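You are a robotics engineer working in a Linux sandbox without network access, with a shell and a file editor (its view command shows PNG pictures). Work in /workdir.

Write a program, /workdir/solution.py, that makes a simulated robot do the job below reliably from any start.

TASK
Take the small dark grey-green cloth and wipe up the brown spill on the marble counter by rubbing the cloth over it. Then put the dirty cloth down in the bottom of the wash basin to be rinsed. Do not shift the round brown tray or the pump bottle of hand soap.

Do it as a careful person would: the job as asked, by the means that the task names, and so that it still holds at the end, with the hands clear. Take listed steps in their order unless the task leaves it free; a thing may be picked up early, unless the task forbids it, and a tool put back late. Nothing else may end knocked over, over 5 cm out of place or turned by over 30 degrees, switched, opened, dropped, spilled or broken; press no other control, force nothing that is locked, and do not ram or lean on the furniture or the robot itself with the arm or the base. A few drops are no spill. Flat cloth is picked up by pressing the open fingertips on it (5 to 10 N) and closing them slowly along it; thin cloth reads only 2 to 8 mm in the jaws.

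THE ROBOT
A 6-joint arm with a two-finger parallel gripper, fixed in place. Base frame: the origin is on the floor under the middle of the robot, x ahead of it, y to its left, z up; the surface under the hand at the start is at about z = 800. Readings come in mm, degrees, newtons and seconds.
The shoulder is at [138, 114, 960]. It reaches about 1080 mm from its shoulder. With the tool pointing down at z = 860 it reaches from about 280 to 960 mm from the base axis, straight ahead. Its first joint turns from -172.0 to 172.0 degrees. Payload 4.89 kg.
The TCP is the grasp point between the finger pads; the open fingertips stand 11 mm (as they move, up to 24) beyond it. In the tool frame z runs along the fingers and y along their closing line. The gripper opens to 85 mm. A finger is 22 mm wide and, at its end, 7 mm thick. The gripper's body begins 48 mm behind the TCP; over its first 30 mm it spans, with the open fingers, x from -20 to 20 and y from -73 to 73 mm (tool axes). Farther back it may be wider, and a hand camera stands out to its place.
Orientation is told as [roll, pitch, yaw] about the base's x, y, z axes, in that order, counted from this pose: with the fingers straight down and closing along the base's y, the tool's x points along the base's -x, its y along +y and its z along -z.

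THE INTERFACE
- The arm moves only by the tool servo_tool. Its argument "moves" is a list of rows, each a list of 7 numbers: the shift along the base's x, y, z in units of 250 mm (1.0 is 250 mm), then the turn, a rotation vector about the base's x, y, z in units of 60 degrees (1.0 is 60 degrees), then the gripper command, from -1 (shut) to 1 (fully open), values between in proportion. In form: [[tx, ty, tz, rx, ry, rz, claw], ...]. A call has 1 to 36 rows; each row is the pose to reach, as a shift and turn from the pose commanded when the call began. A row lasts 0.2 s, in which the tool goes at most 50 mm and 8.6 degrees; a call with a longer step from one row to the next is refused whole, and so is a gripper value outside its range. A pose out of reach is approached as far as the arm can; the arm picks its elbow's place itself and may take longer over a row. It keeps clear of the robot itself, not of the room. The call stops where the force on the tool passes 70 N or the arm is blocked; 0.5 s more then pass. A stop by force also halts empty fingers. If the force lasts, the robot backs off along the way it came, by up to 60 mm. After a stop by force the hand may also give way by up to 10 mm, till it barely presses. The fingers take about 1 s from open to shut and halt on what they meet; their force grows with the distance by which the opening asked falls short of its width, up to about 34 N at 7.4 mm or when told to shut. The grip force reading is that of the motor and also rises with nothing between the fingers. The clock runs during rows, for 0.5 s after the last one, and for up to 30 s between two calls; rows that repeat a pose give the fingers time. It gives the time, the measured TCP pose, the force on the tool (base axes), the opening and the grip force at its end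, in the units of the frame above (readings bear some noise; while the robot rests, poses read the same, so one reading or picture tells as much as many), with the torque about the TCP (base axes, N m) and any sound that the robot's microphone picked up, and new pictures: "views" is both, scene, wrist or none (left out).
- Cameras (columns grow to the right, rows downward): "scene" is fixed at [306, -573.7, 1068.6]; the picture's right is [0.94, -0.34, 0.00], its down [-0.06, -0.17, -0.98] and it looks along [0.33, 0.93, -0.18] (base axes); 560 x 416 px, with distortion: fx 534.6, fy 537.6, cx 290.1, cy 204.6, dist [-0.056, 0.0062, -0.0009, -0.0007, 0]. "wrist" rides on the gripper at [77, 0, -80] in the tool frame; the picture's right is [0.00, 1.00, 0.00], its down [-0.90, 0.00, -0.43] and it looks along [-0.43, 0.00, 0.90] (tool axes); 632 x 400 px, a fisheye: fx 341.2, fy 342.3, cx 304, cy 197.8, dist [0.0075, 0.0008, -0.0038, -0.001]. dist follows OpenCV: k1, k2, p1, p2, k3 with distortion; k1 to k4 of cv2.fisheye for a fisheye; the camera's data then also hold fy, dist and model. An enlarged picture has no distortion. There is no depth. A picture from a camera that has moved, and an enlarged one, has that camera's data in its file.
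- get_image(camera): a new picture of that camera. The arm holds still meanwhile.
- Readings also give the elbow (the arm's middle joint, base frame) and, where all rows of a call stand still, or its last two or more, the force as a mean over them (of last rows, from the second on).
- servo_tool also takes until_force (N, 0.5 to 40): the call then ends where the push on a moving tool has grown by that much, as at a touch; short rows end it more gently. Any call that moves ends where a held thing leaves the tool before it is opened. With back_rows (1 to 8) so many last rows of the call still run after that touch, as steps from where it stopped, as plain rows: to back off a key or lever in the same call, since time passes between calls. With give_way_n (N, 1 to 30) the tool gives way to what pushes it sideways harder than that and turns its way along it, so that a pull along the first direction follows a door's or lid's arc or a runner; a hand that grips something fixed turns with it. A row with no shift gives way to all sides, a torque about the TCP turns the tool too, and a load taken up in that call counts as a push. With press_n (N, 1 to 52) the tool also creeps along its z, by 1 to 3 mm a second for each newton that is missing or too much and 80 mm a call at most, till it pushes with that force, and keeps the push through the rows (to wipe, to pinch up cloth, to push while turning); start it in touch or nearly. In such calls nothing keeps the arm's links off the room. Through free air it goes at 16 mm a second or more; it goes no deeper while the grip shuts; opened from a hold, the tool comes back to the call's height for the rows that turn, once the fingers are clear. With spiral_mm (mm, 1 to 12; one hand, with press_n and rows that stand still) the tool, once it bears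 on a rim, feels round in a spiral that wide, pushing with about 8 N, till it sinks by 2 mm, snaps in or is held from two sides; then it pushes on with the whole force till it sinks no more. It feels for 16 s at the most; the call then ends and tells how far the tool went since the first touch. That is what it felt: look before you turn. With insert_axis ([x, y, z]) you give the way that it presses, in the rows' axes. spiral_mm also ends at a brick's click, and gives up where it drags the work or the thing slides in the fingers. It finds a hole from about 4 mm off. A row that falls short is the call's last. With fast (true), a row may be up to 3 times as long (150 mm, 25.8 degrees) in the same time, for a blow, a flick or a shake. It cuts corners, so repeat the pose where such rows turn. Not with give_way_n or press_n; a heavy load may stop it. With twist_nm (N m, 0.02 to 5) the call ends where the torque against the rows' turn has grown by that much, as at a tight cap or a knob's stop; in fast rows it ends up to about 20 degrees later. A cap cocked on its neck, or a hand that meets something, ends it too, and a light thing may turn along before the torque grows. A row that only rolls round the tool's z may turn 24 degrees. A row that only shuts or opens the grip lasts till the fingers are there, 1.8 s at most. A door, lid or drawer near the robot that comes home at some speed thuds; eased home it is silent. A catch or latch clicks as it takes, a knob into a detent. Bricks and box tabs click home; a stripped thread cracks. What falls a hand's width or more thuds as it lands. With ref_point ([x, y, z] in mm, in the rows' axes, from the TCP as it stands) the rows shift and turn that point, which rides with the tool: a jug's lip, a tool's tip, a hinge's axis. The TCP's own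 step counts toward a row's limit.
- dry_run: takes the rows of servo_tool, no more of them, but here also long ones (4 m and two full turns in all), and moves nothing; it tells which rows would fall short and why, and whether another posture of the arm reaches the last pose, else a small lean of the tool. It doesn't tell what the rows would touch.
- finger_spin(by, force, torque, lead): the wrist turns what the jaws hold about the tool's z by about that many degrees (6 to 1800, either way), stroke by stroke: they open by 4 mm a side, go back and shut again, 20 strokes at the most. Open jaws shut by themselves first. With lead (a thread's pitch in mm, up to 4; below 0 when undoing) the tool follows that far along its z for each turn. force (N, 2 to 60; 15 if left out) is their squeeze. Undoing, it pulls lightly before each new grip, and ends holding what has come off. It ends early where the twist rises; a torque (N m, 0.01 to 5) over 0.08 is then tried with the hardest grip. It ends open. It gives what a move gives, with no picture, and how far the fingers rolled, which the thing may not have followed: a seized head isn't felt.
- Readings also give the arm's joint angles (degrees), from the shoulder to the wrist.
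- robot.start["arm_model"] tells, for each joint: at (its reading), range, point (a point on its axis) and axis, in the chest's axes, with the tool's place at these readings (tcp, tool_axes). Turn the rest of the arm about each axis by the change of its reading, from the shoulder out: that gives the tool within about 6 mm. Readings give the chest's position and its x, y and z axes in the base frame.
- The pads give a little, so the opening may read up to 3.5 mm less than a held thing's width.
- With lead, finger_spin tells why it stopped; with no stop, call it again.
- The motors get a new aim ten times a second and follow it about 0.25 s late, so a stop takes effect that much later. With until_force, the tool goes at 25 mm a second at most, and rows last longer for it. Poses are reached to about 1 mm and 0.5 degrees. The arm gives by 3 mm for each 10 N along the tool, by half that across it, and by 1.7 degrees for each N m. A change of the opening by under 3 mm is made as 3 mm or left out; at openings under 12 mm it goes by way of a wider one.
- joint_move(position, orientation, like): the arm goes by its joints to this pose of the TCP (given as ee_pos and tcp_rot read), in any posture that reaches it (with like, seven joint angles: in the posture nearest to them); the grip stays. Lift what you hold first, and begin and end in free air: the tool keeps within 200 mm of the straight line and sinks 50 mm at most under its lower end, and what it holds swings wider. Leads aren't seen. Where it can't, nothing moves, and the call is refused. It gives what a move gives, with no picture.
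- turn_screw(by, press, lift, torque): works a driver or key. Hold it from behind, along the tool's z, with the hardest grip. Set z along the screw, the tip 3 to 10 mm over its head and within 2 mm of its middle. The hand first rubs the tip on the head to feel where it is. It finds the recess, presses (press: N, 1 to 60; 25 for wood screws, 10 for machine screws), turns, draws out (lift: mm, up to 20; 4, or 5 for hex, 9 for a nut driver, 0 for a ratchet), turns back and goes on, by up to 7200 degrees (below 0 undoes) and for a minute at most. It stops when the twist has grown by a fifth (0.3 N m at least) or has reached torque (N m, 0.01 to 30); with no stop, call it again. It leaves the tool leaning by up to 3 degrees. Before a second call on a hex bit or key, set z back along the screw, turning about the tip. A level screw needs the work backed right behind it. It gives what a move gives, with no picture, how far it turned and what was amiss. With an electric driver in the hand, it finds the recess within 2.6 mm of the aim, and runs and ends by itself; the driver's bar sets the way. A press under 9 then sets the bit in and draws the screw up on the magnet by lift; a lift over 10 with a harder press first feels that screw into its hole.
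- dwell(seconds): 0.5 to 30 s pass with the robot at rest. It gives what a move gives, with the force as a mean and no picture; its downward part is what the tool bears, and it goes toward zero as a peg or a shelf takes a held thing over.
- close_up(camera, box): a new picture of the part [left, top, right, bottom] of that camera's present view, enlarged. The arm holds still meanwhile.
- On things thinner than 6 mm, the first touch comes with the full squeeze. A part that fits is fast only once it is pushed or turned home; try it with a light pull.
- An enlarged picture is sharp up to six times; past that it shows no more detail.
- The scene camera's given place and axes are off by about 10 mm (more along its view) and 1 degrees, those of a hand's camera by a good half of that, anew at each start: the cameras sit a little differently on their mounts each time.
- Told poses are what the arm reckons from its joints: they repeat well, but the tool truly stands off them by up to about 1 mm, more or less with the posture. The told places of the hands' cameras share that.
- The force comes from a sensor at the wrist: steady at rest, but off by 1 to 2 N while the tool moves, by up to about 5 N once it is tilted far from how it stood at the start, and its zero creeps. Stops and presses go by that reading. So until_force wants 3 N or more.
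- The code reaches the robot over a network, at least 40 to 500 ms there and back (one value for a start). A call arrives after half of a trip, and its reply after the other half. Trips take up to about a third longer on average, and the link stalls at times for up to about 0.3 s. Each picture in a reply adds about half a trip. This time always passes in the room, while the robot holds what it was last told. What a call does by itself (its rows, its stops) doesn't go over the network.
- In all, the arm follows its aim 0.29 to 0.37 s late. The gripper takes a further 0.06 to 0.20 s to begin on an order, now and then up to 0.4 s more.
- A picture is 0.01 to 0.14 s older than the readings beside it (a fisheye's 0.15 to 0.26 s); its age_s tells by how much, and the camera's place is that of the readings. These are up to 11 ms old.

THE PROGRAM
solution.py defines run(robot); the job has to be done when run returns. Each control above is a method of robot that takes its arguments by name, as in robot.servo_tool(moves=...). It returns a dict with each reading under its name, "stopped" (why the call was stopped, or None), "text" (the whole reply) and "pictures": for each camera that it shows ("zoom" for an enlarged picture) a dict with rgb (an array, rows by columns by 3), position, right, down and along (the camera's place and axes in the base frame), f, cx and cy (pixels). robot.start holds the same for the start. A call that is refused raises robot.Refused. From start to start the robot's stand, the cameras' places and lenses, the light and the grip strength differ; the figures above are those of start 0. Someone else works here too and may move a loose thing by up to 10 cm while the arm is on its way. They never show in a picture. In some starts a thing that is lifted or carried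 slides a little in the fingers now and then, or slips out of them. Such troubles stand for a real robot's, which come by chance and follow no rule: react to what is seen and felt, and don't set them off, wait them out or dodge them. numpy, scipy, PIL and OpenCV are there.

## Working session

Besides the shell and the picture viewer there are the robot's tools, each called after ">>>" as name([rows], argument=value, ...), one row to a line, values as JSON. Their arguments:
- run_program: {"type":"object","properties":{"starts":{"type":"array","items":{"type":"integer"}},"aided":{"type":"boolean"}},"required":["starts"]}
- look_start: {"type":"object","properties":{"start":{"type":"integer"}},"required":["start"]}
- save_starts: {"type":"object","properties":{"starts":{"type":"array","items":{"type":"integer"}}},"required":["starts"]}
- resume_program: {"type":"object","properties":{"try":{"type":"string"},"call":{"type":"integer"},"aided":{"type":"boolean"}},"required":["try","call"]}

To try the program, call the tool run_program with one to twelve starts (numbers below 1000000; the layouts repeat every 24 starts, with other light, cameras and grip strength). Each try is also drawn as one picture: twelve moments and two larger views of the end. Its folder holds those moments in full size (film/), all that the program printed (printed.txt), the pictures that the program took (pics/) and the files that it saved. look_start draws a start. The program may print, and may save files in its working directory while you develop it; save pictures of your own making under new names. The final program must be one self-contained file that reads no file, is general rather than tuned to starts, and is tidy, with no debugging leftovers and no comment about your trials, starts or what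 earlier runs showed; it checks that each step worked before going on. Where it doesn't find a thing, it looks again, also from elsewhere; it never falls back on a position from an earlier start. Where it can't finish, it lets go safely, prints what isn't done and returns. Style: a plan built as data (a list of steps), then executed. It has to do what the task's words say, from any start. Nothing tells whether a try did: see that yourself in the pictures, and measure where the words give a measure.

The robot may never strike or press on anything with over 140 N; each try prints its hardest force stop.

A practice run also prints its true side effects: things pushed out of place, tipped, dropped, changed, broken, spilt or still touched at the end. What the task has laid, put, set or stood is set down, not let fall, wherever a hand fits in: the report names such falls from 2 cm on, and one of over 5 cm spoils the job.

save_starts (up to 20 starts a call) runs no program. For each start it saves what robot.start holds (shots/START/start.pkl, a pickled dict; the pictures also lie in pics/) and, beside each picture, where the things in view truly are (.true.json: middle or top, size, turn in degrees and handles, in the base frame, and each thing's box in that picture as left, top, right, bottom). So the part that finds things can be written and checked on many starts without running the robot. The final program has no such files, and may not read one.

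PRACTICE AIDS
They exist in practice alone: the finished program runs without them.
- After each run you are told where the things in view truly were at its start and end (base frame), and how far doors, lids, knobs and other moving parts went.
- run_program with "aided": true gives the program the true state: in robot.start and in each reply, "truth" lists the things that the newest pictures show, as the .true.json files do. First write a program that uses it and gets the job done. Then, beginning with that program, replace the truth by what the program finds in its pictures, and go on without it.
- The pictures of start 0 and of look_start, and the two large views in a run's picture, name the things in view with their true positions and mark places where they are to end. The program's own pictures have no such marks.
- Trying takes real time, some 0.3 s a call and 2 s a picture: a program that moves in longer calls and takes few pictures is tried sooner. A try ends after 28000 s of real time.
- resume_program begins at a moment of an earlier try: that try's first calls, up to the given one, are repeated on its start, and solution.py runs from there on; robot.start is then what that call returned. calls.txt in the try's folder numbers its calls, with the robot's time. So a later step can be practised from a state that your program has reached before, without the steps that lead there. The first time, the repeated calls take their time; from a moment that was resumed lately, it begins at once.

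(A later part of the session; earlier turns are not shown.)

>>> run_program(starts=[1,2,3,4,5,6,7,9,16,18,20,23], aided=true)

```text
start 1: the program ran to its end; ended at 13 s after 6 calls; force stops 0; side effects: none; picture: runs/006_start1/film.png
truly, at the start (base frame, mm): cleaning cloth middle [770.0, 441.0, 814.0], its own corners [[720.0, 498.0, 816.0], [723.0, 506.0, 821.0], [803.0, 502.0, 806.0], [804.0, 491.0, 805.0]], 18% lying open; wash basin top [770.0, 73.0, 648.0], turned -90.0 degrees; rust remover trigger middle [533.0, -299.0, 1025.0], turned to -0.0 degrees (shut 0.0, open 20.0); rust remover middle [525.0, -335.0, 935.0], turned -102.0 degrees; surface cleaner trigger middle [561.0, -435.0, 1025.0], turned to -0.0 degrees (shut 0.0, open 20.0); sponge middle [670.0, -380.0, 816.0]; surface cleaner middle [550.0, -470.0, 935.0], turned -108.0 degrees; nail brush middle [800.0, -390.0, 817.0], turned -75.0 degrees
truly, at the end (base frame, mm): cleaning cloth middle [770.0, 441.0, 814.0], its own corners [[720.0, 498.0, 816.0], [723.0, 506.0, 821.0], [803.0, 502.0, 806.0], [804.0, 491.0, 805.0]], 18% lying open; wash basin top [770.0, 73.0, 648.0], turned -90.0 degrees; round tray middle [830.0, 445.0, 812.0], turned -90.0 degrees; hand soap bottle middle [865.0, 470.0, 871.0], turned -68.0 degrees; pump collar middle [865.0, 470.0, 883.0], turned -68.0 degrees; soap pump middle [864.0, 472.0, 980.0], slid to -0.0 (shut 0.0, open 12.0); tap temperature swivel middle [912.0, 278.0, 923.0], turned to 14.0 degrees (shut -40.0, open 40.0); tap lever middle [901.0, 252.0, 931.0], turned to -0.0 degrees (shut 0.0, open 25.0); pop-up waste middle [832.0, 66.0, 646.0], slid to -0.0 (shut 0.0, open 11.0)
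truly, parts that move: rust remover trigger turns from 0 (shut) to 20 (open) degrees: -0 at the start, -0 to -0 on the way, -0 at the end; surface cleaner trigger turns from 0 (shut) to 20 (open) degrees: -0 at the start, -0 to -0 on the way, -0 at the end; soap pump slides from 0 (shut) to 12 (open) mm: -0 at the start, -0 to -0 on the way, -0 at the end; tap lever turns from 0 (shut) to 25 (open) degrees: -0 at the start, -0 to -0 on the way, -0 at the end; tap temperature swivel turns from -40 (shut) to 40 (open) degrees: 14 at the start, 14 to 14 on the way, 14 at the end; left towel ring turns from 0 (shut) to 90 (open) degrees: 0 at the start, 0 to 0 on the way, 0 at the end; pop-up waste slides from 0 (shut) to 11 (open) mm: -0 at the start, -0 to -0 on the way, -0 at the end
A 2.4 [499.6, 150.1, 1149.7] [0.1, -7.9, 0.1] None [('cleaning cloth', [770.0, 441.0, 814.0])]
C1 4.9 [712.6, 346.5, 1100.4] [0.1, -21.7, 39.7] None [('cleaning cloth', [770.0, 441.0, 814.0]), ('hand soap bottle', [865.0, 470.0, 871.0]), ('round tray', [830.0, 445.0, 812.0])]
B 7.4 [568.4, 415.1, 995.6] [-0.4, 0.3, 0.3] None [('cleaning cloth', [770.0, 441.0, 814.0]), ('round tray', [830.0, 445.0, 812.0]), ('hand soap bottle', [865.0, 470.0, 871.0])]
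C2 9.3 [676.2, 444.8, 1100.4] [0.4, -21.5, -0.2] None [('cleaning cloth', [770.0, 441.0, 814.0]), ('hand soap bottle', [865.0, 470.0, 871.0]), ('round tray', [830.0, 445.0, 812.0])]
hover 11.4 [735.5, 441.2, 894.9] [-0.2, -11.9, -0.1] None [('cleaning cloth', [770.0, 441.0, 814.0]), ('round tray', [830.0, 445.0, 812.0]), ('hand soap bottle', [865.0, 470.0, 871.0])]
lower 12.9 [745.2, 441.0, 869.3] [-0.2, -11.9, -0.1] None [('cleaning cloth', [770.0, 441.0, 814.0]), ('round tray', [830.0, 445.0, 812.0]), ('hand soap bottle', [865.0, 470.0, 871.0])]

start 2: the program ran to its end; ended at 13 s after 6 calls; force stops 0; side effects: none; picture: runs/006_start2/film.png
truly, at the start (base frame, mm): cleaning cloth middle [770.0, 491.0, 814.0], its own corners [[720.0, 548.0, 816.0], [723.0, 556.0, 821.0], [803.0, 552.0, 806.0], [804.0, 541.0, 805.0]], 18% lying open; wash basin top [770.0, 124.0, 648.0], turned -90.0 degrees; tap lever middle [901.0, 302.0, 931.0], turned to -0.0 degrees (shut 0.0, open 25.0); left towel ring middle [404.0, 444.0, 657.0], turned to 0.0 degrees (shut 0.0, open 90.0)
truly, at the end (base frame, mm): cleaning cloth middle [770.0, 491.0, 814.0], its own corners [[720.0, 548.0, 816.0], [723.0, 556.0, 821.0], [803.0, 552.0, 806.0], [804.0, 541.0, 805.0]], 18% lying open; wash basin top [770.0, 124.0, 648.0], turned -90.0 degrees; round tray middle [830.0, 495.0, 812.0], turned -90.0 degrees; hand soap bottle middle [865.0, 521.0, 871.0], turned -68.0 degrees; pump collar middle [865.0, 521.0, 883.0], turned -68.0 degrees; soap pump middle [864.0, 522.0, 980.0], slid to -0.0 (shut 0.0, open 12.0); tap temperature swivel middle [912.0, 328.0, 923.0], turned to 14.0 degrees (shut -40.0, open 40.0); tap lever middle [901.0, 302.0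, 931.0], turned to -0.0 degrees (shut 0.0, open 25.0); pop-up waste middle [832.0, 116.0, 646.0], slid to -0.0 (shut 0.0, open 11.0)
truly, parts that move: tap lever turns from 0 (shut) to 25 (open) degrees: -0 at the start, -0 to -0 on the way, -0 at the end; left towel ring turns from 0 (shut) to 90 (open) degrees: 0 at the start, 0 to 0 on the way, 0 at the end; rust remover trigger turns from 0 (shut) to 20 (open) degrees: -0 at the start, -0 to -0 on the way, -0 at the end; soap pump slides from 0 (shut) to 12 (open) mm: -0 at the start, -0 to -0 on the way, -0 at the end; tap temperature swivel turns from -40 (shut) to 40 (open) degrees: 14 at the start, 14 to 14 on the way, 14 at the end; pop-up waste slides from 0 (shut) to 11 (open) mm: -0 at the start, -0 to -0 on the way, -0 at the end
A 1.8 [500.0, 149.8, 1150.2] [-0.1, -7.9, 0.1] None [('cleaning cloth', [770.0, 491.0, 814.0])]
C1 4.7 [712.4, 396.4, 1099.9] [0.0, -21.6, 40.0] None [('cleaning cloth', [770.0, 491.0, 814.0]), ('hand soap bottle', [865.0, 521.0, 871.0]), ('round tray', [830.0, 495.0, 812.0])]
B 7.3 [567.6, 465.1, 996.1] [-0.2, 0.3, -0.2] None [('cleaning cloth', [770.0, 491.0, 814.0]), ('round tray', [830.0, 495.0, 812.0]), ('hand soap bottle', [865.0, 521.0, 871.0])]
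C2 9.4 [677.3, 494.6, 1099.8] [0.4, -21.4, -0.1] None [('cleaning cloth', [770.0, 491.0, 814.0]), ('hand soap bottle', [865.0, 521.0, 871.0]), ('round tray', [830.0, 495.0, 812.0])]
hover 11.6 [735.2, 491.7, 894.9] [-0.4, -12.1, 0.1] None [('cleaning cloth', [770.0, 491.0, 814.0]), ('round tray', [830.0, 495.0, 812.0]), ('hand soap bottle', [865.0, 521.0, 871.0])]
lower 13.3 [745.0, 491.6, 869.8] [-0.4, -12.1, 0.1] None [('cleaning cloth', [770.0, 491.0, 814.0]), ('round tray', [830.0, 495.0, 812.0]), ('hand soap bottle', [865.0, 521.0, 871.0])]

start 3: the program ran to its end; ended at 14 s after 6 calls; force stops 0; side effects: none; picture: runs/006_start3/film.png
truly, at the start (base frame, mm): cleaning cloth middle [820.0, 491.0, 814.0], its own corners [[770.0, 548.0, 816.0], [773.0, 556.0, 821.0], [853.0, 552.0, 806.0], [854.0, 541.0, 805.0]], 18% lying open; wash basin top [820.0, 123.0, 648.0], turned -90.0 degrees
truly, at the end (base frame, mm): cleaning cloth middle [820.0, 491.0, 814.0], its own corners [[770.0, 548.0, 816.0], [773.0, 556.0, 821.0], [853.0, 552.0, 806.0], [854.0, 541.0, 805.0]], 18% lying open; wash basin top [820.0, 123.0, 648.0], turned -90.0 degrees; round tray middle [881.0, 495.0, 812.0], turned -90.0 degrees; hand soap bottle middle [915.0, 520.0, 871.0], turned -68.0 degrees; pump collar middle [915.0, 520.0, 883.0], turned -68.0 degrees; soap pump middle [914.0, 522.0, 980.0], slid to -0.0 (shut 0.0, open 12.0); tap temperature swivel middle [962.0, 328.0, 923.0], turned to 14.0 degrees (shut -40.0, open 40.0); tap lever middle [951.0, 302.0, 931.0], turned to -0.0 degrees (shut 0.0, open 25.0); pop-up waste middle [882.0, 116.0, 646.0], slid to -0.0 (shut 0.0, open 11.0)
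truly, parts that move: rust remover trigger turns from 0 (shut) to 20 (open) degrees: -0 at the start, -0 to -0 on the way, -0 at the end; soap pump slides from 0 (shut) to 12 (open) mm: -0 at the start, -0 to -0 on the way, -0 at the end; tap lever turns from 0 (shut) to 25 (open) degrees: -0 at the start, -0 to -0 on the way, -0 at the end; tap temperature swivel turns from -40 (shut) to 40 (open) degrees: 14 at the start, 14 to 14 on the way, 14 at the end; left towel ring turns from 0 (shut) to 90 (open) degrees: 0 at the start, 0 to 0 on the way, 0 at the end; pop-up waste slides from 0 (shut) to 11 (open) mm: -0 at the start, -0 to -0 on the way, -0 at the end
A 1.7 [500.2, 149.9, 1150.6] [-0.1, -7.9, 0.0] None [('cleaning cloth', [820.0, 491.0, 814.0])]
C1 4.8 [762.1, 396.9, 1099.9] [0.0, -21.7, 40.0] None [('cleaning cloth', [820.0, 491.0, 814.0]), ('hand soap bottle', [915.0, 520.0, 871.0]), ('round tray', [881.0, 495.0, 812.0])]
B 7.5 [617.9, 464.9, 995.3] [0.0, 0.3, 0.0] None [('cleaning cloth', [820.0, 491.0, 814.0]), ('round tray', [881.0, 495.0, 812.0]), ('hand soap bottle', [915.0, 520.0, 871.0])]
C2 9.5 [727.2, 494.8, 1100.3] [0.1, -21.6, 0.0] None [('cleaning cloth', [820.0, 491.0, 814.0]), ('hand soap bottle', [915.0, 520.0, 871.0]), ('round tray', [881.0, 495.0, 812.0])]
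hover 11.8 [784.6, 490.9, 894.9] [0.2, -11.9, -0.1] None [('cleaning cloth', [820.0, 491.0, 814.0]), ('round tray', [881.0, 495.0, 812.0]), ('hand soap bottle', [915.0, 520.0, 871.0])]
lower 13.6 [794.9, 491.0, 869.9] [0.2, -12.0, -0.1] None [('cleaning cloth', [820.0, 491.0, 814.0]), ('round tray', [881.0, 495.0, 812.0]), ('hand soap bottle', [915.0, 520.0, 871.0])]

start 4: the program ran to its end; ended at 12 s after 6 calls; force stops 0; side effects: none; picture: runs/006_start4/film.png
truly, at the start (base frame, mm): cleaning cloth middle [770.0, 441.0, 814.0], its own corners [[720.0, 498.0, 816.0], [723.0, 506.0, 821.0], [803.0, 502.0, 806.0], [804.0, 491.0, 805.0]], 18% lying open; wash basin top [770.0, 74.0, 648.0], turned -90.0 degrees
truly, at the end (base frame, mm): cleaning cloth middle [770.0, 441.0, 814.0], its own corners [[720.0, 498.0, 816.0], [723.0, 506.0, 821.0], [803.0, 502.0, 806.0], [804.0, 491.0, 805.0]], 18% lying open; wash basin top [770.0, 74.0, 648.0], turned -90.0 degrees; round tray middle [830.0, 445.0, 812.0], turned -90.0 degrees; hand soap bottle middle [865.0, 471.0, 871.0], turned -68.0 degrees; pump collar middle [865.0, 471.0, 883.0], turned -68.0 degrees; soap pump middle [864.0, 472.0, 980.0], slid to -0.0 (shut 0.0, open 12.0); tap temperature swivel middle [912.0, 278.0, 923.0], turned to 14.0 degrees (shut -40.0, open 40.0); tap lever middle [901.0, 252.0, 931.0], turned to -0.0 degrees (shut 0.0, open 25.0); left towel ring middle [404.0, 394.0, 657.0], turned to 0.0 degrees (shut 0.0, open 90.0); pop-up waste middle [832.0, 66.0, 646.0], slid to -0.0 (shut 0.0, open 11.0)
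truly, parts that move: soap pump slides from 0 (shut) to 12 (open) mm: -0 at the start, -0 to -0 on the way, -0 at the end; tap lever turns from 0 (shut) to 25 (open) degrees: -0 at the start, -0 to -0 on the way, -0 at the end; tap temperature swivel turns from -40 (shut) to 40 (open) degrees: 14 at the start, 14 to 14 on the way, 14 at the end; left towel ring turns from 0 (shut) to 90 (open) degrees: 0 at the start, 0 to 0 on the way, 0 at the end; pop-up waste slides from 0 (shut) to 11 (open) mm: -0 at the start, -0 to -0 on the way, -0 at the end
A 1.9 [500.3, 149.7, 1150.3] [-0.1, -7.9, 0.0] None [('cleaning cloth', [770.0, 441.0, 814.0])]
C1 4.3 [712.3, 347.4, 1099.7] [0.1, -21.8, 40.0] None [('cleaning cloth', [770.0, 441.0, 814.0]), ('hand soap bottle', [865.0, 471.0, 871.0]), ('round tray', [830.0, 445.0, 812.0])]
B 6.6 [567.8, 414.5, 995.6] [-0.2, 0.5, -0.2] None [('cleaning cloth', [770.0, 441.0, 814.0]), ('round tray', [830.0, 445.0, 812.0]), ('hand soap bottle', [865.0, 471.0, 871.0])]
C2 8.4 [677.3, 444.8, 1100.6] [0.2, -21.4, 0.1] None [('cleaning cloth', [770.0, 441.0, 814.0]), ('hand soap bottle', [865.0, 471.0, 871.0]), ('round tray', [830.0, 445.0, 812.0])]
hover 10.3 [734.8, 440.9, 894.6] [-0.1, -12.3, 0.1] None [('cleaning cloth', [770.0, 441.0, 814.0]), ('round tray', [830.0, 445.0, 812.0]), ('hand soap bottle', [865.0, 471.0, 871.0])]
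lower 11.7 [744.5, 441.0, 870.0] [-0.1, -12.3, 0.1] None [('cleaning cloth', [770.0, 441.0, 814.0]), ('round tray', [830.0, 445.0, 812.0]), ('hand soap bottle', [865.0, 471.0, 871.0])]

start 5: the program ran to its end; ended at 14 s after 6 calls; force stops 0; side effects: none; picture: runs/006_start5/film.png
truly, at the start (base frame, mm): cleaning cloth middle [770.0, 491.0, 814.0], its own corners [[720.0, 548.0, 816.0], [723.0, 556.0, 821.0], [803.0, 552.0, 806.0], [804.0, 541.0, 805.0]], 18% lying open; wash basin top [770.0, 123.0, 648.0], turned -90.0 degrees; tap lever middle [901.0, 302.0, 931.0], turned to -0.0 degrees (shut 0.0, open 25.0); tap temperature swivel middle [912.0, 328.0, 923.0], turned to 14.0 degrees (shut -40.0, open 40.0)
truly, at the end (base frame, mm): cleaning cloth middle [770.0, 491.0, 814.0], its own corners [[720.0, 548.0, 816.0], [723.0, 556.0, 821.0], [803.0, 552.0, 806.0], [804.0, 541.0, 805.0]], 18% lying open; wash basin top [770.0, 123.0, 648.0], turned -90.0 degrees; round tray middle [831.0, 495.0, 812.0], turned -90.0 degrees; hand soap bottle middle [865.0, 520.0, 871.0], turned -68.0 degrees; pump collar middle [865.0, 520.0, 883.0], turned -68.0 degrees; soap pump middle [864.0, 522.0, 980.0], slid to -0.0 (shut 0.0, open 12.0); tap temperature swivel middle [912.0, 328.0, 923.0], turned to 14.0 degrees (shut -40.0, open 40.0); tap lever middle [901.0, 302.0, 931.0], turned to -0.0 degrees (shut 0.0, open 25.0); pop-up waste middle [832.0, 116.0, 646.0], slid to -0.0 (shut 0.0, open 11.0)
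truly, parts that move: tap lever turns from 0 (shut) to 25 (open) degrees: -0 at the start, -0 to -0 on the way, -0 at the end; tap temperature swivel turns from -40 (shut) to 40 (open) degrees: 14 at the start, 14 to 14 on the way, 14 at the end; rust remover trigger turns from 0 (shut) to 20 (open) degrees: -0 at the start, -0 to -0 on the way, -0 at the end; soap pump slides from 0 (shut) to 12 (open) mm: -0 at the start, -0 to -0 on the way, -0 at the end; left towel ring turns from 0 (shut) to 90 (open) degrees: 0 at the start, 0 to 0 on the way, 0 at the end; pop-up waste slides from 0 (shut) to 11 (open) mm: -0 at the start, -0 to -0 on the way, -0 at the end
A 1.5 [499.5, 149.9, 1150.1] [0.1, -7.9, 0.1] None [('cleaning cloth', [770.0, 491.0, 814.0])]
C1 4.6 [712.8, 396.8, 1099.7] [-0.1, -21.6, 40.1] None [('cleaning cloth', [770.0, 491.0, 814.0]), ('hand soap bottle', [865.0, 520.0, 871.0]), ('round tray', [831.0, 495.0, 812.0])]
B 7.4 [568.0, 465.2, 995.7] [-0.2, 0.4, 0.0] None [('cleaning cloth', [770.0, 491.0, 814.0]), ('round tray', [831.0, 495.0, 812.0]), ('hand soap bottle', [865.0, 520.0, 871.0])]
C2 9.7 [676.8, 495.0, 1100.5] [0.1, -21.7, 0.0] None [('cleaning cloth', [770.0, 491.0, 814.0]), ('hand soap bottle', [865.0, 520.0, 871.0]), ('round tray', [831.0, 495.0, 812.0])]
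hover 12.1 [735.4, 490.6, 894.6] [0.0, -12.0, -0.1] None [('cleaning cloth', [770.0, 491.0, 814.0]), ('round tray', [831.0, 495.0, 812.0]), ('hand soap bottle', [865.0, 520.0, 871.0])]
lower 13.9 [744.8, 490.4, 869.9] [0.0, -12.0, -0.1] None [('cleaning cloth', [770.0, 491.0, 814.0]), ('round tray', [831.0, 495.0, 812.0]), ('hand soap bottle', [865.0, 520.0, 871.0])]

start 6: the program ran to its end; ended at 13 s after 6 calls; force stops 0; side effects: none; picture: runs/006_start6/film.png
truly, at the start (base frame, mm): cleaning cloth middle [820.0, 491.0, 814.0], its own corners [[770.0, 548.0, 816.0], [773.0, 556.0, 821.0], [853.0, 552.0, 806.0], [854.0, 541.0, 805.0]], 18% lying open; wash basin top [820.0, 124.0, 648.0], turned -90.0 degrees
truly, at the end (base frame, mm): cleaning cloth middle [820.0, 491.0, 814.0], its own corners [[770.0, 548.0, 816.0], [773.0, 556.0, 821.0], [853.0, 552.0, 806.0], [854.0, 541.0, 805.0]], 18% lying open; wash basin top [820.0, 124.0, 648.0], turned -90.0 degrees; round tray middle [880.0, 495.0, 812.0], turned -90.0 degrees; hand soap bottle middle [915.0, 521.0, 871.0], turned -68.0 degrees; pump collar middle [915.0, 521.0, 883.0], turned -68.0 degrees; soap pump middle [914.0, 522.0, 980.0], slid to -0.0 (shut 0.0, open 12.0); tap temperature swivel middle [962.0, 328.0, 923.0], turned to 14.0 degrees (shut -40.0, open 40.0); tap lever middle [951.0, 302.0, 931.0], turned to -0.0 degrees (shut 0.0, open 25.0); left towel ring middle [454.0, 444.0, 657.0], turned to 0.0 degrees (shut 0.0, open 90.0); pop-up waste middle [882.0, 116.0, 646.0], slid to -0.0 (shut 0.0, open 11.0)
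truly, parts that move: rust remover trigger turns from 0 (shut) to 20 (open) degrees: -0 at the start, -0 to -0 on the way, -0 at the end; soap pump slides from 0 (shut) to 12 (open) mm: -0 at the start, -0 to -0 on the way, -0 at the end; tap lever turns from 0 (shut) to 25 (open) degrees: -0 at the start, -0 to -0 on the way, -0 at the end; tap temperature swivel turns from -40 (shut) to 40 (open) degrees: 14 at the start, 14 to 14 on the way, 14 at the end; left towel ring turns from 0 (shut) to 90 (open) degrees: 0 at the start, 0 to 0 on the way, 0 at the end; pop-up waste slides from 0 (shut) to 11 (open) mm: -0 at the start, -0 to -0 on the way, -0 at the end
A 2.7 [500.4, 149.8, 1149.8] [0.0, -8.0, 0.2] None [('cleaning cloth', [820.0, 491.0, 814.0])]
C1 5.5 [762.2, 397.1, 1100.1] [0.3, -21.5, 39.6] None [('cleaning cloth', [820.0, 491.0, 814.0]), ('hand soap bottle', [915.0, 521.0, 871.0]), ('round tray', [880.0, 495.0, 812.0])]
B 7.8 [617.4, 465.1, 995.8] [-0.1, 0.5, 0.3] None [('cleaning cloth', [820.0, 491.0, 814.0]), ('round tray', [880.0, 495.0, 812.0]), ('hand soap bottle', [915.0, 521.0, 871.0])]
C2 9.6 [726.7, 495.1, 1100.8] [-0.2, -21.6, -0.1] None [('cleaning cloth', [820.0, 491.0, 814.0]), ('hand soap bottle', [915.0, 521.0, 871.0]), ('round tray', [880.0, 495.0, 812.0])]
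hover 11.6 [785.5, 490.5, 894.3] [0.3, -12.1, 0.1] None [('cleaning cloth', [820.0, 491.0, 814.0]), ('round tray', [880.0, 495.0, 812.0]), ('hand soap bottle', [915.0, 521.0, 871.0])]
lower 12.9 [795.2, 490.3, 869.1] [0.3, -12.1, 0.1] None [('cleaning cloth', [820.0, 491.0, 814.0]), ('round tray', [880.0, 495.0, 812.0]), ('hand soap bottle', [915.0, 521.0, 871.0])]

start 7: the program ran to its end; ended at 11 s after 6 calls; force stops 0; side effects: none; picture: runs/006_start7/film.png
truly, at the start (base frame, mm): cleaning cloth middle [770.0, 441.0, 814.0], its own corners [[720.0, 498.0, 816.0], [723.0, 506.0, 821.0], [803.0, 502.0, 806.0], [804.0, 491.0, 805.0]], 18% lying open; wash basin top [770.0, 73.0, 648.0], turned -90.0 degrees; rust remover trigger middle [533.0, -299.0, 1025.0], turned to -0.0 degrees (shut 0.0, open 20.0); tap lever middle [901.0, 252.0, 931.0], turned to -0.0 degrees (shut 0.0, open 25.0)
truly, at the end (base frame, mm): cleaning cloth middle [770.0, 441.0, 814.0], its own corners [[720.0, 498.0, 816.0], [723.0, 506.0, 821.0], [803.0, 502.0, 806.0], [804.0, 491.0, 805.0]], 18% lying open; wash basin top [770.0, 73.0, 648.0], turned -90.0 degrees; round tray middle [830.0, 445.0, 812.0], turned -90.0 degrees; hand soap bottle middle [865.0, 470.0, 871.0], turned -68.0 degrees; pump collar middle [865.0, 470.0, 883.0], turned -68.0 degrees; soap pump middle [864.0, 472.0, 980.0], slid to -0.0 (shut 0.0, open 12.0); tap temperature swivel middle [912.0, 278.0, 923.0], turned to 14.0 degrees (shut -40.0, open 40.0); tap lever middle [901.0, 252.0, 931.0], turned to -0.0 degrees (shut 0.0, open 25.0); pop-up waste middle [832.0, 66.0, 646.0], slid to -0.0 (shut 0.0, open 11.0)
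truly, parts that move: rust remover trigger turns from 0 (shut) to 20 (open) degrees: -0 at the start, -0 to -0 on the way, -0 at the end; tap lever turns from 0 (shut) to 25 (open) degrees: -0 at the start, -0 to -0 on the way, -0 at the end; soap pump slides from 0 (shut) to 12 (open) mm: -0 at the start, -0 to -0 on the way, -0 at the end; tap temperature swivel turns from -40 (shut) to 40 (open) degrees: 14 at the start, 14 to 14 on the way, 14 at the end; left towel ring turns from 0 (shut) to 90 (open) degrees: 0 at the start, 0 to 0 on the way, 0 at the end; pop-up waste slides from 0 (shut) to 11 (open) mm: -0 at the start, -0 to -0 on the way, -0 at the end
A 1.4 [500.0, 149.9, 1150.3] [0.0, -8.0, -0.1] None [('cleaning cloth', [770.0, 441.0, 814.0])]
C1 3.8 [712.4, 346.7, 1099.5] [0.0, -21.3, 40.1] None [('cleaning cloth', [770.0, 441.0, 814.0]), ('hand soap bottle', [865.0, 470.0, 871.0]), ('round tray', [830.0, 445.0, 812.0])]
B 6.0 [568.0, 415.5, 995.8] [-0.3, 0.2, 0.1] None [('cleaning cloth', [770.0, 441.0, 814.0]), ('round tray', [830.0, 445.0, 812.0]), ('hand soap bottle', [865.0, 470.0, 871.0])]
C2 7.7 [677.0, 444.3, 1100.1] [0.3, -21.5, 0.1] None [('cleaning cloth', [770.0, 441.0, 814.0]), ('hand soap bottle', [865.0, 470.0, 871.0]), ('round tray', [830.0, 445.0, 812.0])]
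hover 9.6 [734.9, 440.6, 895.3] [0.2, -12.3, -0.1] None [('cleaning cloth', [770.0, 441.0, 814.0]), ('round tray', [830.0, 445.0, 812.0]), ('hand soap bottle', [865.0, 470.0, 871.0])]
lower 10.9 [744.5, 440.6, 870.6] [0.2, -12.3, -0.1] None [('cleaning cloth', [770.0, 441.0, 814.0]), ('round tray', [830.0, 445.0, 812.0]), ('hand soap bottle', [865.0, 470.0, 871.0])]

start 9: the program ran to its end; ended at 13 s after 6 calls; force stops 0; side effects: none; picture: runs/006_start9/film.png
truly, at the start (base frame, mm): cleaning cloth middle [820.0, 491.0, 814.0], its own corners [[770.0, 548.0, 816.0], [773.0, 556.0, 821.0], [853.0, 552.0, 806.0], [854.0, 541.0, 805.0]], 18% lying open; wash basin top [820.0, 124.0, 648.0], turned -90.0 degrees; left towel ring middle [454.0, 444.0, 657.0], turned to 0.0 degrees (shut 0.0, open 90.0)
truly, at the end (base frame, mm): cleaning cloth middle [820.0, 491.0, 814.0], its own corners [[770.0, 548.0, 816.0], [773.0, 556.0, 821.0], [853.0, 552.0, 806.0], [854.0, 541.0, 805.0]], 18% lying open; wash basin top [820.0, 124.0, 648.0], turned -90.0 degrees; round tray middle [880.0, 495.0, 812.0], turned -90.0 degrees; hand soap bottle middle [915.0, 521.0, 871.0], turned -68.0 degrees; pump collar middle [915.0, 521.0, 883.0], turned -68.0 degrees; soap pump middle [914.0, 522.0, 980.0], slid to -0.0 (shut 0.0, open 12.0); tap temperature swivel middle [962.0, 328.0, 923.0], turned to 14.0 degrees (shut -40.0, open 40.0); tap lever middle [951.0, 302.0, 931.0], turned to -0.0 degrees (shut 0.0, open 25.0); pop-up waste middle [882.0, 116.0, 646.0], slid to -0.0 (shut 0.0, open 11.0)
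truly, parts that move: left towel ring turns from 0 (shut) to 90 (open) degrees: 0 at the start, 0 to 0 on the way, 0 at the end; rust remover trigger turns from 0 (shut) to 20 (open) degrees: -0 at the start, -0 to -0 on the way, -0 at the end; soap pump slides from 0 (shut) to 12 (open) mm: -0 at the start, -0 to -0 on the way, -0 at the end; tap lever turns from 0 (shut) to 25 (open) degrees: -0 at the start, -0 to -0 on the way, -0 at the end; tap temperature swivel turns from -40 (shut) to 40 (open) degrees: 14 at the start, 14 to 14 on the way, 14 at the end; pop-up waste slides from 0 (shut) to 11 (open) mm: -0 at the start, -0 to -0 on the way, -0 at the end
A 1.8 [499.8, 149.5, 1149.7] [0.2, -8.2, 0.1] None [('cleaning cloth', [820.0, 491.0, 814.0])]
C1 4.7 [762.6, 397.0, 1100.5] [-0.2, -21.2, 39.7] None [('cleaning cloth', [820.0, 491.0, 814.0]), ('hand soap bottle', [915.0, 521.0, 871.0]), ('round tray', [880.0, 495.0, 812.0])]
B 7.1 [618.3, 464.7, 995.5] [0.0, 0.0, 0.1] None [('cleaning cloth', [820.0, 491.0, 814.0]), ('round tray', [880.0, 495.0, 812.0]), ('hand soap bottle', [915.0, 521.0, 871.0])]
C2 9.1 [726.1, 495.3, 1100.2] [-0.1, -21.4, 0.2] None [('cleaning cloth', [820.0, 491.0, 814.0]), ('hand soap bottle', [915.0, 521.0, 871.0]), ('round tray', [880.0, 495.0, 812.0])]
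hover 11.2 [785.8, 490.5, 894.7] [0.2, -12.1, 0.0] None [('cleaning cloth', [820.0, 491.0, 814.0]), ('round tray', [880.0, 495.0, 812.0]), ('hand soap bottle', [915.0, 521.0, 871.0])]
lower 12.7 [795.0, 490.5, 869.9] [0.2, -12.1, 0.0] None [('cleaning cloth', [820.0, 491.0, 814.0]), ('round tray', [880.0, 495.0, 812.0]), ('hand soap bottle', [915.0, 521.0, 871.0])]

start 16: the program ran to its end; ended at 13 s after 6 calls; force stops 0; side effects: none; picture: runs/006_start16/film.png
truly, at the start (base frame, mm): cleaning cloth middle [770.0, 491.0, 814.0], its own corners [[720.0, 548.0, 816.0], [723.0, 556.0, 821.0], [803.0, 552.0, 806.0], [804.0, 541.0, 805.0]], 18% lying open; shower door middle [-26.0, 867.0, 984.0], turned to 0.0 degrees (shut 0.0, open 90.0)
truly, at the end (base frame, mm): cleaning cloth middle [770.0, 491.0, 814.0], its own corners [[720.0, 548.0, 816.0], [723.0, 556.0, 821.0], [803.0, 552.0, 806.0], [804.0, 541.0, 805.0]], 18% lying open; wash basin top [770.0, 124.0, 648.0], turned -90.0 degrees; round tray middle [830.0, 495.0, 812.0], turned -90.0 degrees; hand soap bottle middle [865.0, 521.0, 871.0], turned -68.0 degrees; pump collar middle [865.0, 521.0, 883.0], turned -68.0 degrees; soap pump middle [864.0, 522.0, 980.0], slid to -0.0 (shut 0.0, open 12.0); tap temperature swivel middle [912.0, 328.0, 923.0], turned to 14.0 degrees (shut -40.0, open 40.0); tap lever middle [901.0, 302.0, 931.0], turned to -0.0 degrees (shut 0.0, open 25.0); pop-up waste middle [832.0, 116.0, 646.0], slid to -0.0 (shut 0.0, open 11.0)
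truly, parts that move: shower door turns from 0 (shut) to 90 (open) degrees: 0 at the start, 0 to 0 on the way, 0 at the end; rust remover trigger turns from 0 (shut) to 20 (open) degrees: -0 at the start, -0 to -0 on the way, -0 at the end; soap pump slides from 0 (shut) to 12 (open) mm: -0 at the start, -0 to -0 on the way, -0 at the end; tap lever turns from 0 (shut) to 25 (open) degrees: -0 at the start, -0 to -0 on the way, -0 at the end; tap temperature swivel turns from -40 (shut) to 40 (open) degrees: 14 at the start, 14 to 14 on the way, 14 at the end; left towel ring turns from 0 (shut) to 90 (open) degrees: 0 at the start, 0 to 0 on the way, 0 at the end; pop-up waste slides from 0 (shut) to 11 (open) mm: -0 at the start, -0 to -0 on the way, -0 at the end
A 3.2 [500.4, 149.7, 1149.7] [0.0, -8.0, 0.0] None [('cleaning cloth', [770.0, 491.0, 814.0])]
C1 5.8 [711.6, 397.0, 1100.0] [0.2, -21.6, 39.7] None [('cleaning cloth', [770.0, 491.0, 814.0]), ('hand soap bottle', [865.0, 521.0, 871.0]), ('round tray', [830.0, 495.0, 812.0])]
B 8.1 [568.8, 465.0, 995.9] [-0.3, 0.3, 0.3] None [('cleaning cloth', [770.0, 491.0, 814.0]), ('round tray', [830.0, 495.0, 812.0]), ('hand soap bottle', [865.0, 521.0, 871.0])]
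C2 9.9 [676.0, 494.5, 1100.6] [0.0, -21.4, 0.2] None [('cleaning cloth', [770.0, 491.0, 814.0]), ('hand soap bottle', [865.0, 521.0, 871.0]), ('round tray', [830.0, 495.0, 812.0])]
hover 11.8 [735.4, 491.3, 894.9] [0.2, -12.0, -0.3] None [('cleaning cloth', [770.0, 491.0, 814.0]), ('round tray', [830.0, 495.0, 812.0]), ('hand soap bottle', [865.0, 521.0, 871.0])]
lower 13.2 [745.7, 490.5, 869.5] [0.2, -12.1, -0.3] None [('cleaning cloth', [770.0, 491.0, 814.0]), ('round tray', [830.0, 495.0, 812.0]), ('hand soap bottle', [865.0, 521.0, 871.0])]

start 18: the program ran to its end; ended at 14 s after 6 calls; force stops 0; side effects: none; picture: runs/006_start18/film.png
truly, at the start (base frame, mm): cleaning cloth middle [770.0, 491.0, 814.0], its own corners [[720.0, 548.0, 816.0], [723.0, 556.0, 821.0], [803.0, 552.0, 806.0], [804.0, 541.0, 805.0]], 18% lying open; wash basin top [770.0, 123.0, 648.0], turned -90.0 degrees; soap pump middle [864.0, 522.0, 980.0], slid to -0.0 (shut 0.0, open 12.0); tap lever middle [901.0, 302.0, 931.0], turned to -0.0 degrees (shut 0.0, open 25.0); pump collar middle [865.0, 520.0, 883.0], turned -68.0 degrees; tap temperature swivel middle [912.0, 328.0, 923.0], turned to 14.0 degrees (shut -40.0, open 40.0)
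truly, at the end (base frame, mm): cleaning cloth middle [770.0, 491.0, 814.0], its own corners [[720.0, 548.0, 816.0], [723.0, 556.0, 821.0], [803.0, 552.0, 806.0], [804.0, 541.0, 805.0]], 18% lying open; wash basin top [770.0, 123.0, 648.0], turned -90.0 degrees; round tray middle [831.0, 495.0, 812.0], turned -90.0 degrees; hand soap bottle middle [865.0, 520.0, 871.0], turned -68.0 degrees; pump collar middle [865.0, 520.0, 883.0], turned -68.0 degrees; soap pump middle [864.0, 522.0, 980.0], slid to -0.0 (shut 0.0, open 12.0); tap temperature swivel middle [912.0, 328.0, 923.0], turned to 14.0 degrees (shut -40.0, open 40.0); tap lever middle [901.0, 302.0, 931.0], turned to -0.0 degrees (shut 0.0, open 25.0); pop-up waste middle [832.0, 116.0, 646.0], slid to -0.0 (shut 0.0, open 11.0)
truly, parts that move: soap pump slides from 0 (shut) to 12 (open) mm: -0 at the start, -0 to -0 on the way, -0 at the end; tap lever turns from 0 (shut) to 25 (open) degrees: -0 at the start, -0 to -0 on the way, -0 at the end; tap temperature swivel turns from -40 (shut) to 40 (open) degrees: 14 at the start, 14 to 14 on the way, 14 at the end; rust remover trigger turns from 0 (shut) to 20 (open) degrees: -0 at the start, -0 to -0 on the way, -0 at the end; left towel ring turns from 0 (shut) to 90 (open) degrees: 0 at the start, 0 to 0 on the way, 0 at the end; pop-up waste slides from 0 (shut) to 11 (open) mm: -0 at the start, -0 to -0 on the way, -0 at the end
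A 2.0 [500.2, 150.4, 1150.1] [0.2, -8.0, 0.1] None [('cleaning cloth', [770.0, 491.0, 814.0])]
C1 4.9 [712.2, 396.4, 1099.9] [0.0, -21.6, 39.9] None [('cleaning cloth', [770.0, 491.0, 814.0]), ('hand soap bottle', [865.0, 520.0, 871.0]), ('round tray', [831.0, 495.0, 812.0])]
B 7.6 [567.5, 464.7, 995.7] [-0.1, 0.5, -0.1] None [('cleaning cloth', [770.0, 491.0, 814.0]), ('round tray', [831.0, 495.0, 812.0]), ('hand soap bottle', [865.0, 520.0, 871.0])]
C2 9.6 [676.8, 495.1, 1100.3] [-0.1, -21.7, -0.1] None [('cleaning cloth', [770.0, 491.0, 814.0]), ('hand soap bottle', [865.0, 520.0, 871.0]), ('round tray', [831.0, 495.0, 812.0])]
hover 11.9 [735.4, 491.0, 894.9] [-0.2, -12.0, 0.2] None [('cleaning cloth', [770.0, 491.0, 814.0]), ('round tray', [831.0, 495.0, 812.0]), ('hand soap bottle', [865.0, 520.0, 871.0])]
lower 13.6 [745.0, 491.5, 870.1] [-0.2, -12.0, 0.2] None [('cleaning cloth', [770.0, 491.0, 814.0]), ('round tray', [831.0, 495.0, 812.0]), ('hand soap bottle', [865.0, 520.0, 871.0])]

start 20: the program ran to its end; ended at 13 s after 6 calls; force stops 0; side effects: none; picture: runs/006_start20/film.png
truly, at the start (base frame, mm): cleaning cloth middle [770.0, 491.0, 814.0], its own corners [[720.0, 548.0, 816.0], [723.0, 556.0, 821.0], [803.0, 552.0, 806.0], [804.0, 541.0, 805.0]], 18% lying open; wash basin top [770.0, 123.0, 648.0], turned -90.0 degrees; left towel ring middle [404.0, 444.0, 657.0], turned to 0.0 degrees (shut 0.0, open 90.0)
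truly, at the end (base frame, mm): cleaning cloth middle [770.0, 491.0, 814.0], its own corners [[720.0, 548.0, 816.0], [723.0, 556.0, 821.0], [803.0, 552.0, 806.0], [804.0, 541.0, 805.0]], 18% lying open; wash basin top [770.0, 123.0, 648.0], turned -90.0 degrees; round tray middle [831.0, 495.0, 812.0], turned -90.0 degrees; hand soap bottle middle [865.0, 520.0, 871.0], turned -68.0 degrees; pump collar middle [865.0, 520.0, 883.0], turned -68.0 degrees; soap pump middle [864.0, 522.0, 980.0], slid to -0.0 (shut 0.0, open 12.0); tap temperature swivel middle [912.0, 328.0, 923.0], turned to 14.0 degrees (shut -40.0, open 40.0); tap lever middle [901.0, 302.0, 931.0], turned to -0.0 degrees (shut 0.0, open 25.0); pop-up waste middle [832.0, 116.0, 646.0], slid to -0.0 (shut 0.0, open 11.0)
truly, parts that move: left towel ring turns from 0 (shut) to 90 (open) degrees: 0 at the start, 0 to 0 on the way, 0 at the end; rust remover trigger turns from 0 (shut) to 20 (open) degrees: -0 at the start, -0 to -0 on the way, -0 at the end; soap pump slides from 0 (shut) to 12 (open) mm: -0 at the start, -0 to -0 on the way, -0 at the end; tap lever turns from 0 (shut) to 25 (open) degrees: -0 at the start, -0 to -0 on the way, -0 at the end; tap temperature swivel turns from -40 (shut) to 40 (open) degrees: 14 at the start, 14 to 14 on the way, 14 at the end; pop-up waste slides from 0 (shut) to 11 (open) mm: -0 at the start, -0 to -0 on the way, -0 at the end
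A 2.2 [500.4, 149.9, 1149.7] [-0.1, -7.9, 0.3] None [('cleaning cloth', [770.0, 491.0, 814.0])]
C1 5.0 [712.1, 397.3, 1100.9] [0.2, -21.4, 39.6] None [('cleaning cloth', [770.0, 491.0, 814.0]), ('hand soap bottle', [865.0, 520.0, 871.0]), ('round tray', [831.0, 495.0, 812.0])]
B 7.5 [567.7, 464.7, 994.8] [-0.1, 0.1, 0.1] None [('cleaning cloth', [770.0, 491.0, 814.0]), ('round tray', [831.0, 495.0, 812.0]), ('hand soap bottle', [865.0, 520.0, 871.0])]
C2 9.4 [677.1, 495.0, 1100.7] [0.1, -21.6, 0.1] None [('cleaning cloth', [770.0, 491.0, 814.0]), ('hand soap bottle', [865.0, 520.0, 871.0]), ('round tray', [831.0, 495.0, 812.0])]
hover 11.5 [734.7, 490.9, 894.8] [-0.2, -12.0, 0.1] None [('cleaning cloth', [770.0, 491.0, 814.0]), ('round tray', [831.0, 495.0, 812.0]), ('hand soap bottle', [865.0, 520.0, 871.0])]
lower 13.0 [744.9, 491.1, 869.6] [-0.1, -12.0, 0.1] None [('cleaning cloth', [770.0, 491.0, 814.0]), ('round tray', [831.0, 495.0, 812.0]), ('hand soap bottle', [865.0, 520.0, 871.0])]

start 23: the program ran to its end; ended at 12 s after 6 calls; force stops 0; side effects: none; picture: runs/006_start23/film.png
truly, at the start (base frame, mm): cleaning cloth middle [770.0, 491.0, 814.0], its own corners [[720.0, 548.0, 816.0], [723.0, 556.0, 821.0], [803.0, 552.0, 806.0], [804.0, 541.0, 805.0]], 18% lying open; wash basin top [770.0, 123.0, 648.0], turned -90.0 degrees; rust remover trigger middle [533.0, -249.0, 1025.0], turned to -0.0 degrees (shut 0.0, open 20.0); tap lever middle [901.0, 302.0, 931.0], turned to -0.0 degrees (shut 0.0, open 25.0)
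truly, at the end (base frame, mm): cleaning cloth middle [770.0, 491.0, 814.0], its own corners [[720.0, 548.0, 816.0], [723.0, 556.0, 821.0], [803.0, 552.0, 806.0], [804.0, 541.0, 805.0]], 18% lying open; wash basin top [770.0, 123.0, 648.0], turned -90.0 degrees; round tray middle [831.0, 495.0, 812.0], turned -90.0 degrees; hand soap bottle middle [865.0, 520.0, 871.0], turned -68.0 degrees; pump collar middle [865.0, 520.0, 883.0], turned -68.0 degrees; soap pump middle [864.0, 522.0, 980.0], slid to -0.0 (shut 0.0, open 12.0); tap temperature swivel middle [912.0, 328.0, 923.0], turned to 14.0 degrees (shut -40.0, open 40.0); tap lever middle [901.0, 302.0, 931.0], turned to -0.0 degrees (shut 0.0, open 25.0); pop-up waste middle [832.0, 116.0, 646.0], slid to -0.0 (shut 0.0, open 11.0)
truly, parts that move: rust remover trigger turns from 0 (shut) to 20 (open) degrees: -0 at the start, -0 to -0 on the way, -0 at the end; tap lever turns from 0 (shut) to 25 (open) degrees: -0 at the start, -0 to -0 on the way, -0 at the end; soap pump slides from 0 (shut) to 12 (open) mm: -0 at the start, -0 to -0 on the way, -0 at the end; tap temperature swivel turns from -40 (shut) to 40 (open) degrees: 14 at the start, 14 to 14 on the way, 14 at the end; left towel ring turns from 0 (shut) to 90 (open) degrees: 0 at the start, 0 to 0 on the way, 0 at the end; pop-up waste slides from 0 (shut) to 11 (open) mm: -0 at the start, -0 to -0 on the way, -0 at the end
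A 1.4 [499.8, 150.2, 1149.7] [0.1, -8.2, 0.0] None [('cleaning cloth', [770.0, 491.0, 814.0])]
C1 4.1 [712.4, 396.9, 1100.5] [-0.2, -21.4, 40.0] None [('cleaning cloth', [770.0, 491.0, 814.0]), ('hand soap bottle', [865.0, 520.0, 871.0]), ('round tray', [831.0, 495.0, 812.0])]
B 6.6 [567.8, 464.9, 995.1] [0.0, 0.4, 0.3] None [('cleaning cloth', [770.0, 491.0, 814.0]), ('round tray', [831.0, 495.0, 812.0]), ('hand soap bottle', [865.0, 520.0, 871.0])]
C2 8.5 [677.2, 494.8, 1100.8] [0.3, -21.5, -0.2] None [('cleaning cloth', [770.0, 491.0, 814.0]), ('hand soap bottle', [865.0, 520.0, 871.0]), ('round tray', [831.0, 495.0, 812.0])]
hover 10.6 [734.7, 490.7, 894.7] [-0.2, -12.2, -0.2] None [('cleaning cloth', [770.0, 491.0, 814.0]), ('round tray', [831.0, 495.0, 812.0]), ('hand soap bottle', [865.0, 520.0, 871.0])]
lower 12.1 [745.1, 490.7, 869.7] [-0.2, -12.2, -0.2] None [('cleaning cloth', [770.0, 491.0, 814.0]), ('round tray', [831.0, 495.0, 812.0]), ('hand soap bottle', [865.0, 520.0, 871.0])]
```

```bash
cd /workdir; for d in runs/*; do [ -f $d/printed.txt ] && [ $d \> runs/005_start0 ] && echo $d && cut -c1-220 $d/printed.txt | tail -3; done
```

```text
runs/006_start1
C2 9.3 [676.2, 444.8, 1100.4] [0.4, -21.5, -0.2] None [('cleaning cloth', [770.0, 441.0, 814.0]), ('hand soap bottle', [865.0, 470.0, 871.0]), ('round tray', [830.0, 445.0, 812.0])]
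hover 11.4 [735.5, 441.2, 894.9] [-0.2, -11.9, -0.1] None [('cleaning cloth', [770.0, 441.0, 814.0]), ('round tray', [830.0, 445.0, 812.0]), ('hand soap bottle', [865.0, 470.0, 871.0])]
lower 12.9 [745.2, 441.0, 869.3] [-0.2, -11.9, -0.1] None [('cleaning cloth', [770.0, 441.0, 814.0]), ('round tray', [830.0, 445.0, 812.0]), ('hand soap bottle', [865.0, 470.0, 871.0])]
runs/006_start16
C2 9.9 [676.0, 494.5, 1100.6] [0.0, -21.4, 0.2] None [('cleaning cloth', [770.0, 491.0, 814.0]), ('hand soap bottle', [865.0, 521.0, 871.0]), ('round tray', [830.0, 495.0, 812.0])]
hover 11.8 [735.4, 491.3, 894.9] [0.2, -12.0, -0.3] None [('cleaning cloth', [770.0, 491.0, 814.0]), ('round tray', [830.0, 495.0, 812.0]), ('hand soap bottle', [865.0, 521.0, 871.0])]
lower 13.2 [745.7, 490.5, 869.5] [0.2, -12.1, -0.3] None [('cleaning cloth', [770.0, 491.0, 814.0]), ('round tray', [830.0, 495.0, 812.0]), ('hand soap bottle', [865.0, 521.0, 871.0])]
runs/006_start18
C2 9.6 [676.8, 495.1, 1100.3] [-0.1, -21.7, -0.1] None [('cleaning cloth', [770.0, 491.0, 814.0]), ('hand soap bottle', [865.0, 520.0, 871.0]), ('round tray', [831.0, 495.0, 812.0])]
hover 11.9 [735.4, 491.0, 894.9] [-0.2, -12.0, 0.2] None [('cleaning cloth', [770.0, 491.0, 814.0]), ('round tray', [831.0, 495.0, 812.0]), ('hand soap bottle', [865.0, 520.0, 871.0])]
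lower 13.6 [745.0, 491.5, 870.1] [-0.2, -12.0, 0.2] None [('cleaning cloth', [770.0, 491.0, 814.0]), ('round tray', [831.0, 495.0, 812.0]), ('hand soap bottle', [865.0, 520.0, 871.0])]
runs/006_start2
C2 9.4 [677.3, 494.6, 1099.8] [0.4, -21.4, -0.1] None [('cleaning cloth', [770.0, 491.0, 814.0]), ('hand soap bottle', [865.0, 521.0, 871.0]), ('round tray', [830.0, 495.0, 812.0])]
hover 11.6 [735.2, 491.7, 894.9] [-0.4, -12.1, 0.1] None [('cleaning cloth', [770.0, 491.0, 814.0]), ('round tray', [830.0, 495.0, 812.0]), ('hand soap bottle', [865.0, 521.0, 871.0])]
lower 13.3 [745.0, 491.6, 869.8] [-0.4, -12.1, 0.1] None [('cleaning cloth', [770.0, 491.0, 814.0]), ('round tray', [830.0, 495.0, 812.0]), ('hand soap bottle', [865.0, 521.0, 871.0])]
runs/006_start20
C2 9.4 [677.1, 495.0, 1100.7] [0.1, -21.6, 0.1] None [('cleaning cloth', [770.0, 491.0, 814.0]), ('hand soap bottle', [865.0, 520.0, 871.0]), ('round tray', [831.0, 495.0, 812.0])]
hover 11.5 [734.7, 490.9, 894.8] [-0.2, -12.0, 0.1] None [('cleaning cloth', [770.0, 491.0, 814.0]), ('round tray', [831.0, 495.0, 812.0]), ('hand soap bottle', [865.0, 520.0, 871.0])]
lower 13.0 [744.9, 491.1, 869.6] [-0.1, -12.0, 0.1] None [('cleaning cloth', [770.0, 491.0, 814.0]), ('round tray', [831.0, 495.0, 812.0]), ('hand soap bottle', [865.0, 520.0, 871.0])]
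runs/006_start23
C2 8.5 [677.2, 494.8, 1100.8] [0.3, -21.5, -0.2] None [('cleaning cloth', [770.0, 491.0, 814.0]), ('hand soap bottle', [865.0, 520.0, 871.0]), ('round tray', [831.0, 495.0, 812.0])]
hover 10.6 [734.7, 490.7, 894.7] [-0.2, -12.2, -0.2] None [('cleaning cloth', [770.0, 491.0, 814.0]), ('round tray', [831.0, 495.0, 812.0]), ('hand soap bottle', [865.0, 520.0, 871.0])]
lower 12.1 [745.1, 490.7, 869.7] [-0.2, -12.2, -0.2] None [('cleaning cloth', [770.0, 491.0, 814.0]), ('round tray', [831.0, 495.0, 812.0]), ('hand soap bottle', [865.0, 520.0, 871.0])]
runs/006_start3
C2 9.5 [727.2, 494.8, 1100.3] [0.1, -21.6, 0.0] None [('cleaning cloth', [820.0, 491.0, 814.0]), ('hand soap bottle', [915.0, 520.0, 871.0]), ('round tray', [881.0, 495.0, 812.0])]
hover 11.8 [784.6, 490.9, 894.9] [0.2, -11.9, -0.1] None [('cleaning cloth', [820.0, 491.0, 814.0]), ('round tray', [881.0, 495.0, 812.0]), ('hand soap bottle', [915.0, 520.0, 871.0])]
lower 13.6 [794.9, 491.0, 869.9] [0.2, -12.0, -0.1] None [('cleaning cloth', [820.0, 491.0, 814.0]), ('round tray', [881.0, 495.0, 812.0]), ('hand soap bottle', [915.0, 520.0, 871.0])]
runs/006_start4
C2 8.4 [677.3, 444.8, 1100.6] [0.2, -21.4, 0.1] None [('cleaning cloth', [770.0, 441.0, 814.0]), ('hand soap bottle', [865.0, 471.0, 871.0]), ('round tray', [830.0, 445.0, 812.0])]
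hover 10.3 [734.8, 440.9, 894.6] [-0.1, -12.3, 0.1] None [('cleaning cloth', [770.0, 441.0, 814.0]), ('round tray', [830.0, 445.0, 812.0]), ('hand soap bottle', [865.0, 471.0, 871.0])]
lower 11.7 [744.5, 441.0, 870.0] [-0.1, -12.3, 0.1] None [('cleaning cloth', [770.0, 441.0, 814.0]), ('round tray', [830.0, 445.0, 812.0]), ('hand soap bottle', [865.0, 471.0, 871.0])]
runs/006_start5
C2 9.7 [676.8, 495.0, 1100.5] [0.1, -21.7, 0.0] None [('cleaning cloth', [770.0, 491.0, 814.0]), ('hand soap bottle', [865.0, 520.0, 871.0]), ('round tray', [831.0, 495.0, 812.0])]
hover 12.1 [735.4, 490.6, 894.6] [0.0, -12.0, -0.1] None [('cleaning cloth', [770.0, 491.0, 814.0]), ('round tray', [831.0, 495.0, 812.0]), ('hand soap bottle', [865.0, 520.0, 871.0])]
lower 13.9 [744.8, 490.4, 869.9] [0.0, -12.0, -0.1] None [('cleaning cloth', [770.0, 491.0, 814.0]), ('round tray', [831.0, 495.0, 812.0]), ('hand soap bottle', [865.0, 520.0, 871.0])]
runs/006_start6
C2 9.6 [726.7, 495.1, 1100.8] [-0.2, -21.6, -0.1] None [('cleaning cloth', [820.0, 491.0, 814.0]), ('hand soap bottle', [915.0, 521.0, 871.0]), ('round tray', [880.0, 495.0, 812.0])]
hover 11.6 [785.5, 490.5, 894.3] [0.3, -12.1, 0.1] None [('cleaning cloth', [820.0, 491.0, 814.0]), ('round tray', [880.0, 495.0, 812.0]), ('hand soap bottle', [915.0, 521.0, 871.0])]
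lower 12.9 [795.2, 490.3, 869.1] [0.3, -12.1, 0.1] None [('cleaning cloth', [820.0, 491.0, 814.0]), ('round tray', [880.0, 495.0, 812.0]), ('hand soap bottle', [915.0, 521.0, 871.0])]
runs/006_start7
C2 7.7 [677.0, 444.3, 1100.1] [0.3, -21.5, 0.1] None [('cleaning cloth', [770.0, 441.0, 814.0]), ('hand soap bottle', [865.0, 470.0, 871.0]), ('round tray', [830.0, 445.0, 812.0])]
hover 9.6 [734.9, 440.6, 895.3] [0.2, -12.3, -0.1] None [('cleaning cloth', [770.0, 441.0, 814.0]), ('round tray', [830.0, 445.0, 812.0]), ('hand soap bottle', [865.0, 470.0, 871.0])]
lower 10.9 [744.5, 440.6, 870.6] [0.2, -12.3, -0.1] None [('cleaning cloth', [770.0, 441.0, 814.0]), ('round tray', [830.0, 445.0, 812.0]), ('hand soap bottle', [865.0, 470.0, 871.0])]
runs/006_start9
C2 9.1 [726.1, 495.3, 1100.2] [-0.1, -21.4, 0.2] None [('cleaning cloth', [820.0, 491.0, 814.0]), ('hand soap bottle', [915.0, 521.0, 871.0]), ('round tray', [880.0, 495.0, 812.0])]
hover 11.2 [785.8, 490.5, 894.7] [0.2, -12.1, 0.0] None [('cleaning cloth', [820.0, 491.0, 814.0]), ('round tray', [880.0, 495.0, 812.0]), ('hand soap bottle', [915.0, 521.0, 871.0])]
lower 12.7 [795.0, 490.5, 869.9] [0.2, -12.1, 0.0] None [('cleaning cloth', [820.0, 491.0, 814.0]), ('round tray', [880.0, 495.0, 812.0]), ('hand soap bottle', [915.0, 521.0, 871.0])]
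```

```bash
cd /workdir; python3 -c "
import cv2,numpy as np,glob
rows=[]
for s in (1,3,16,18,20):
    fs=sorted(glob.glob(f'runs/006_start{s}/pics/*wrist.png'))[1:6]
    rows.append(np.hstack([cv2.resize(cv2.imread(f),(395,250),interpolation=cv2.INTER_AREA) for f in fs]))
cv2.imwrite('dev/a.png',np.vstack(rows))"; ls runs/006_start1/pics
```

```text
000_scene.json
000_scene.png
000_wrist.json
000_wrist.png
001_wrist.json
001_wrist.png
002_wrist.json
002_wrist.png
003_wrist.json
003_wrist.png
005_wrist.json
005_wrist.png
006_wrist.json
006_wrist.png
007_wrist.json
007_wrist.png
```

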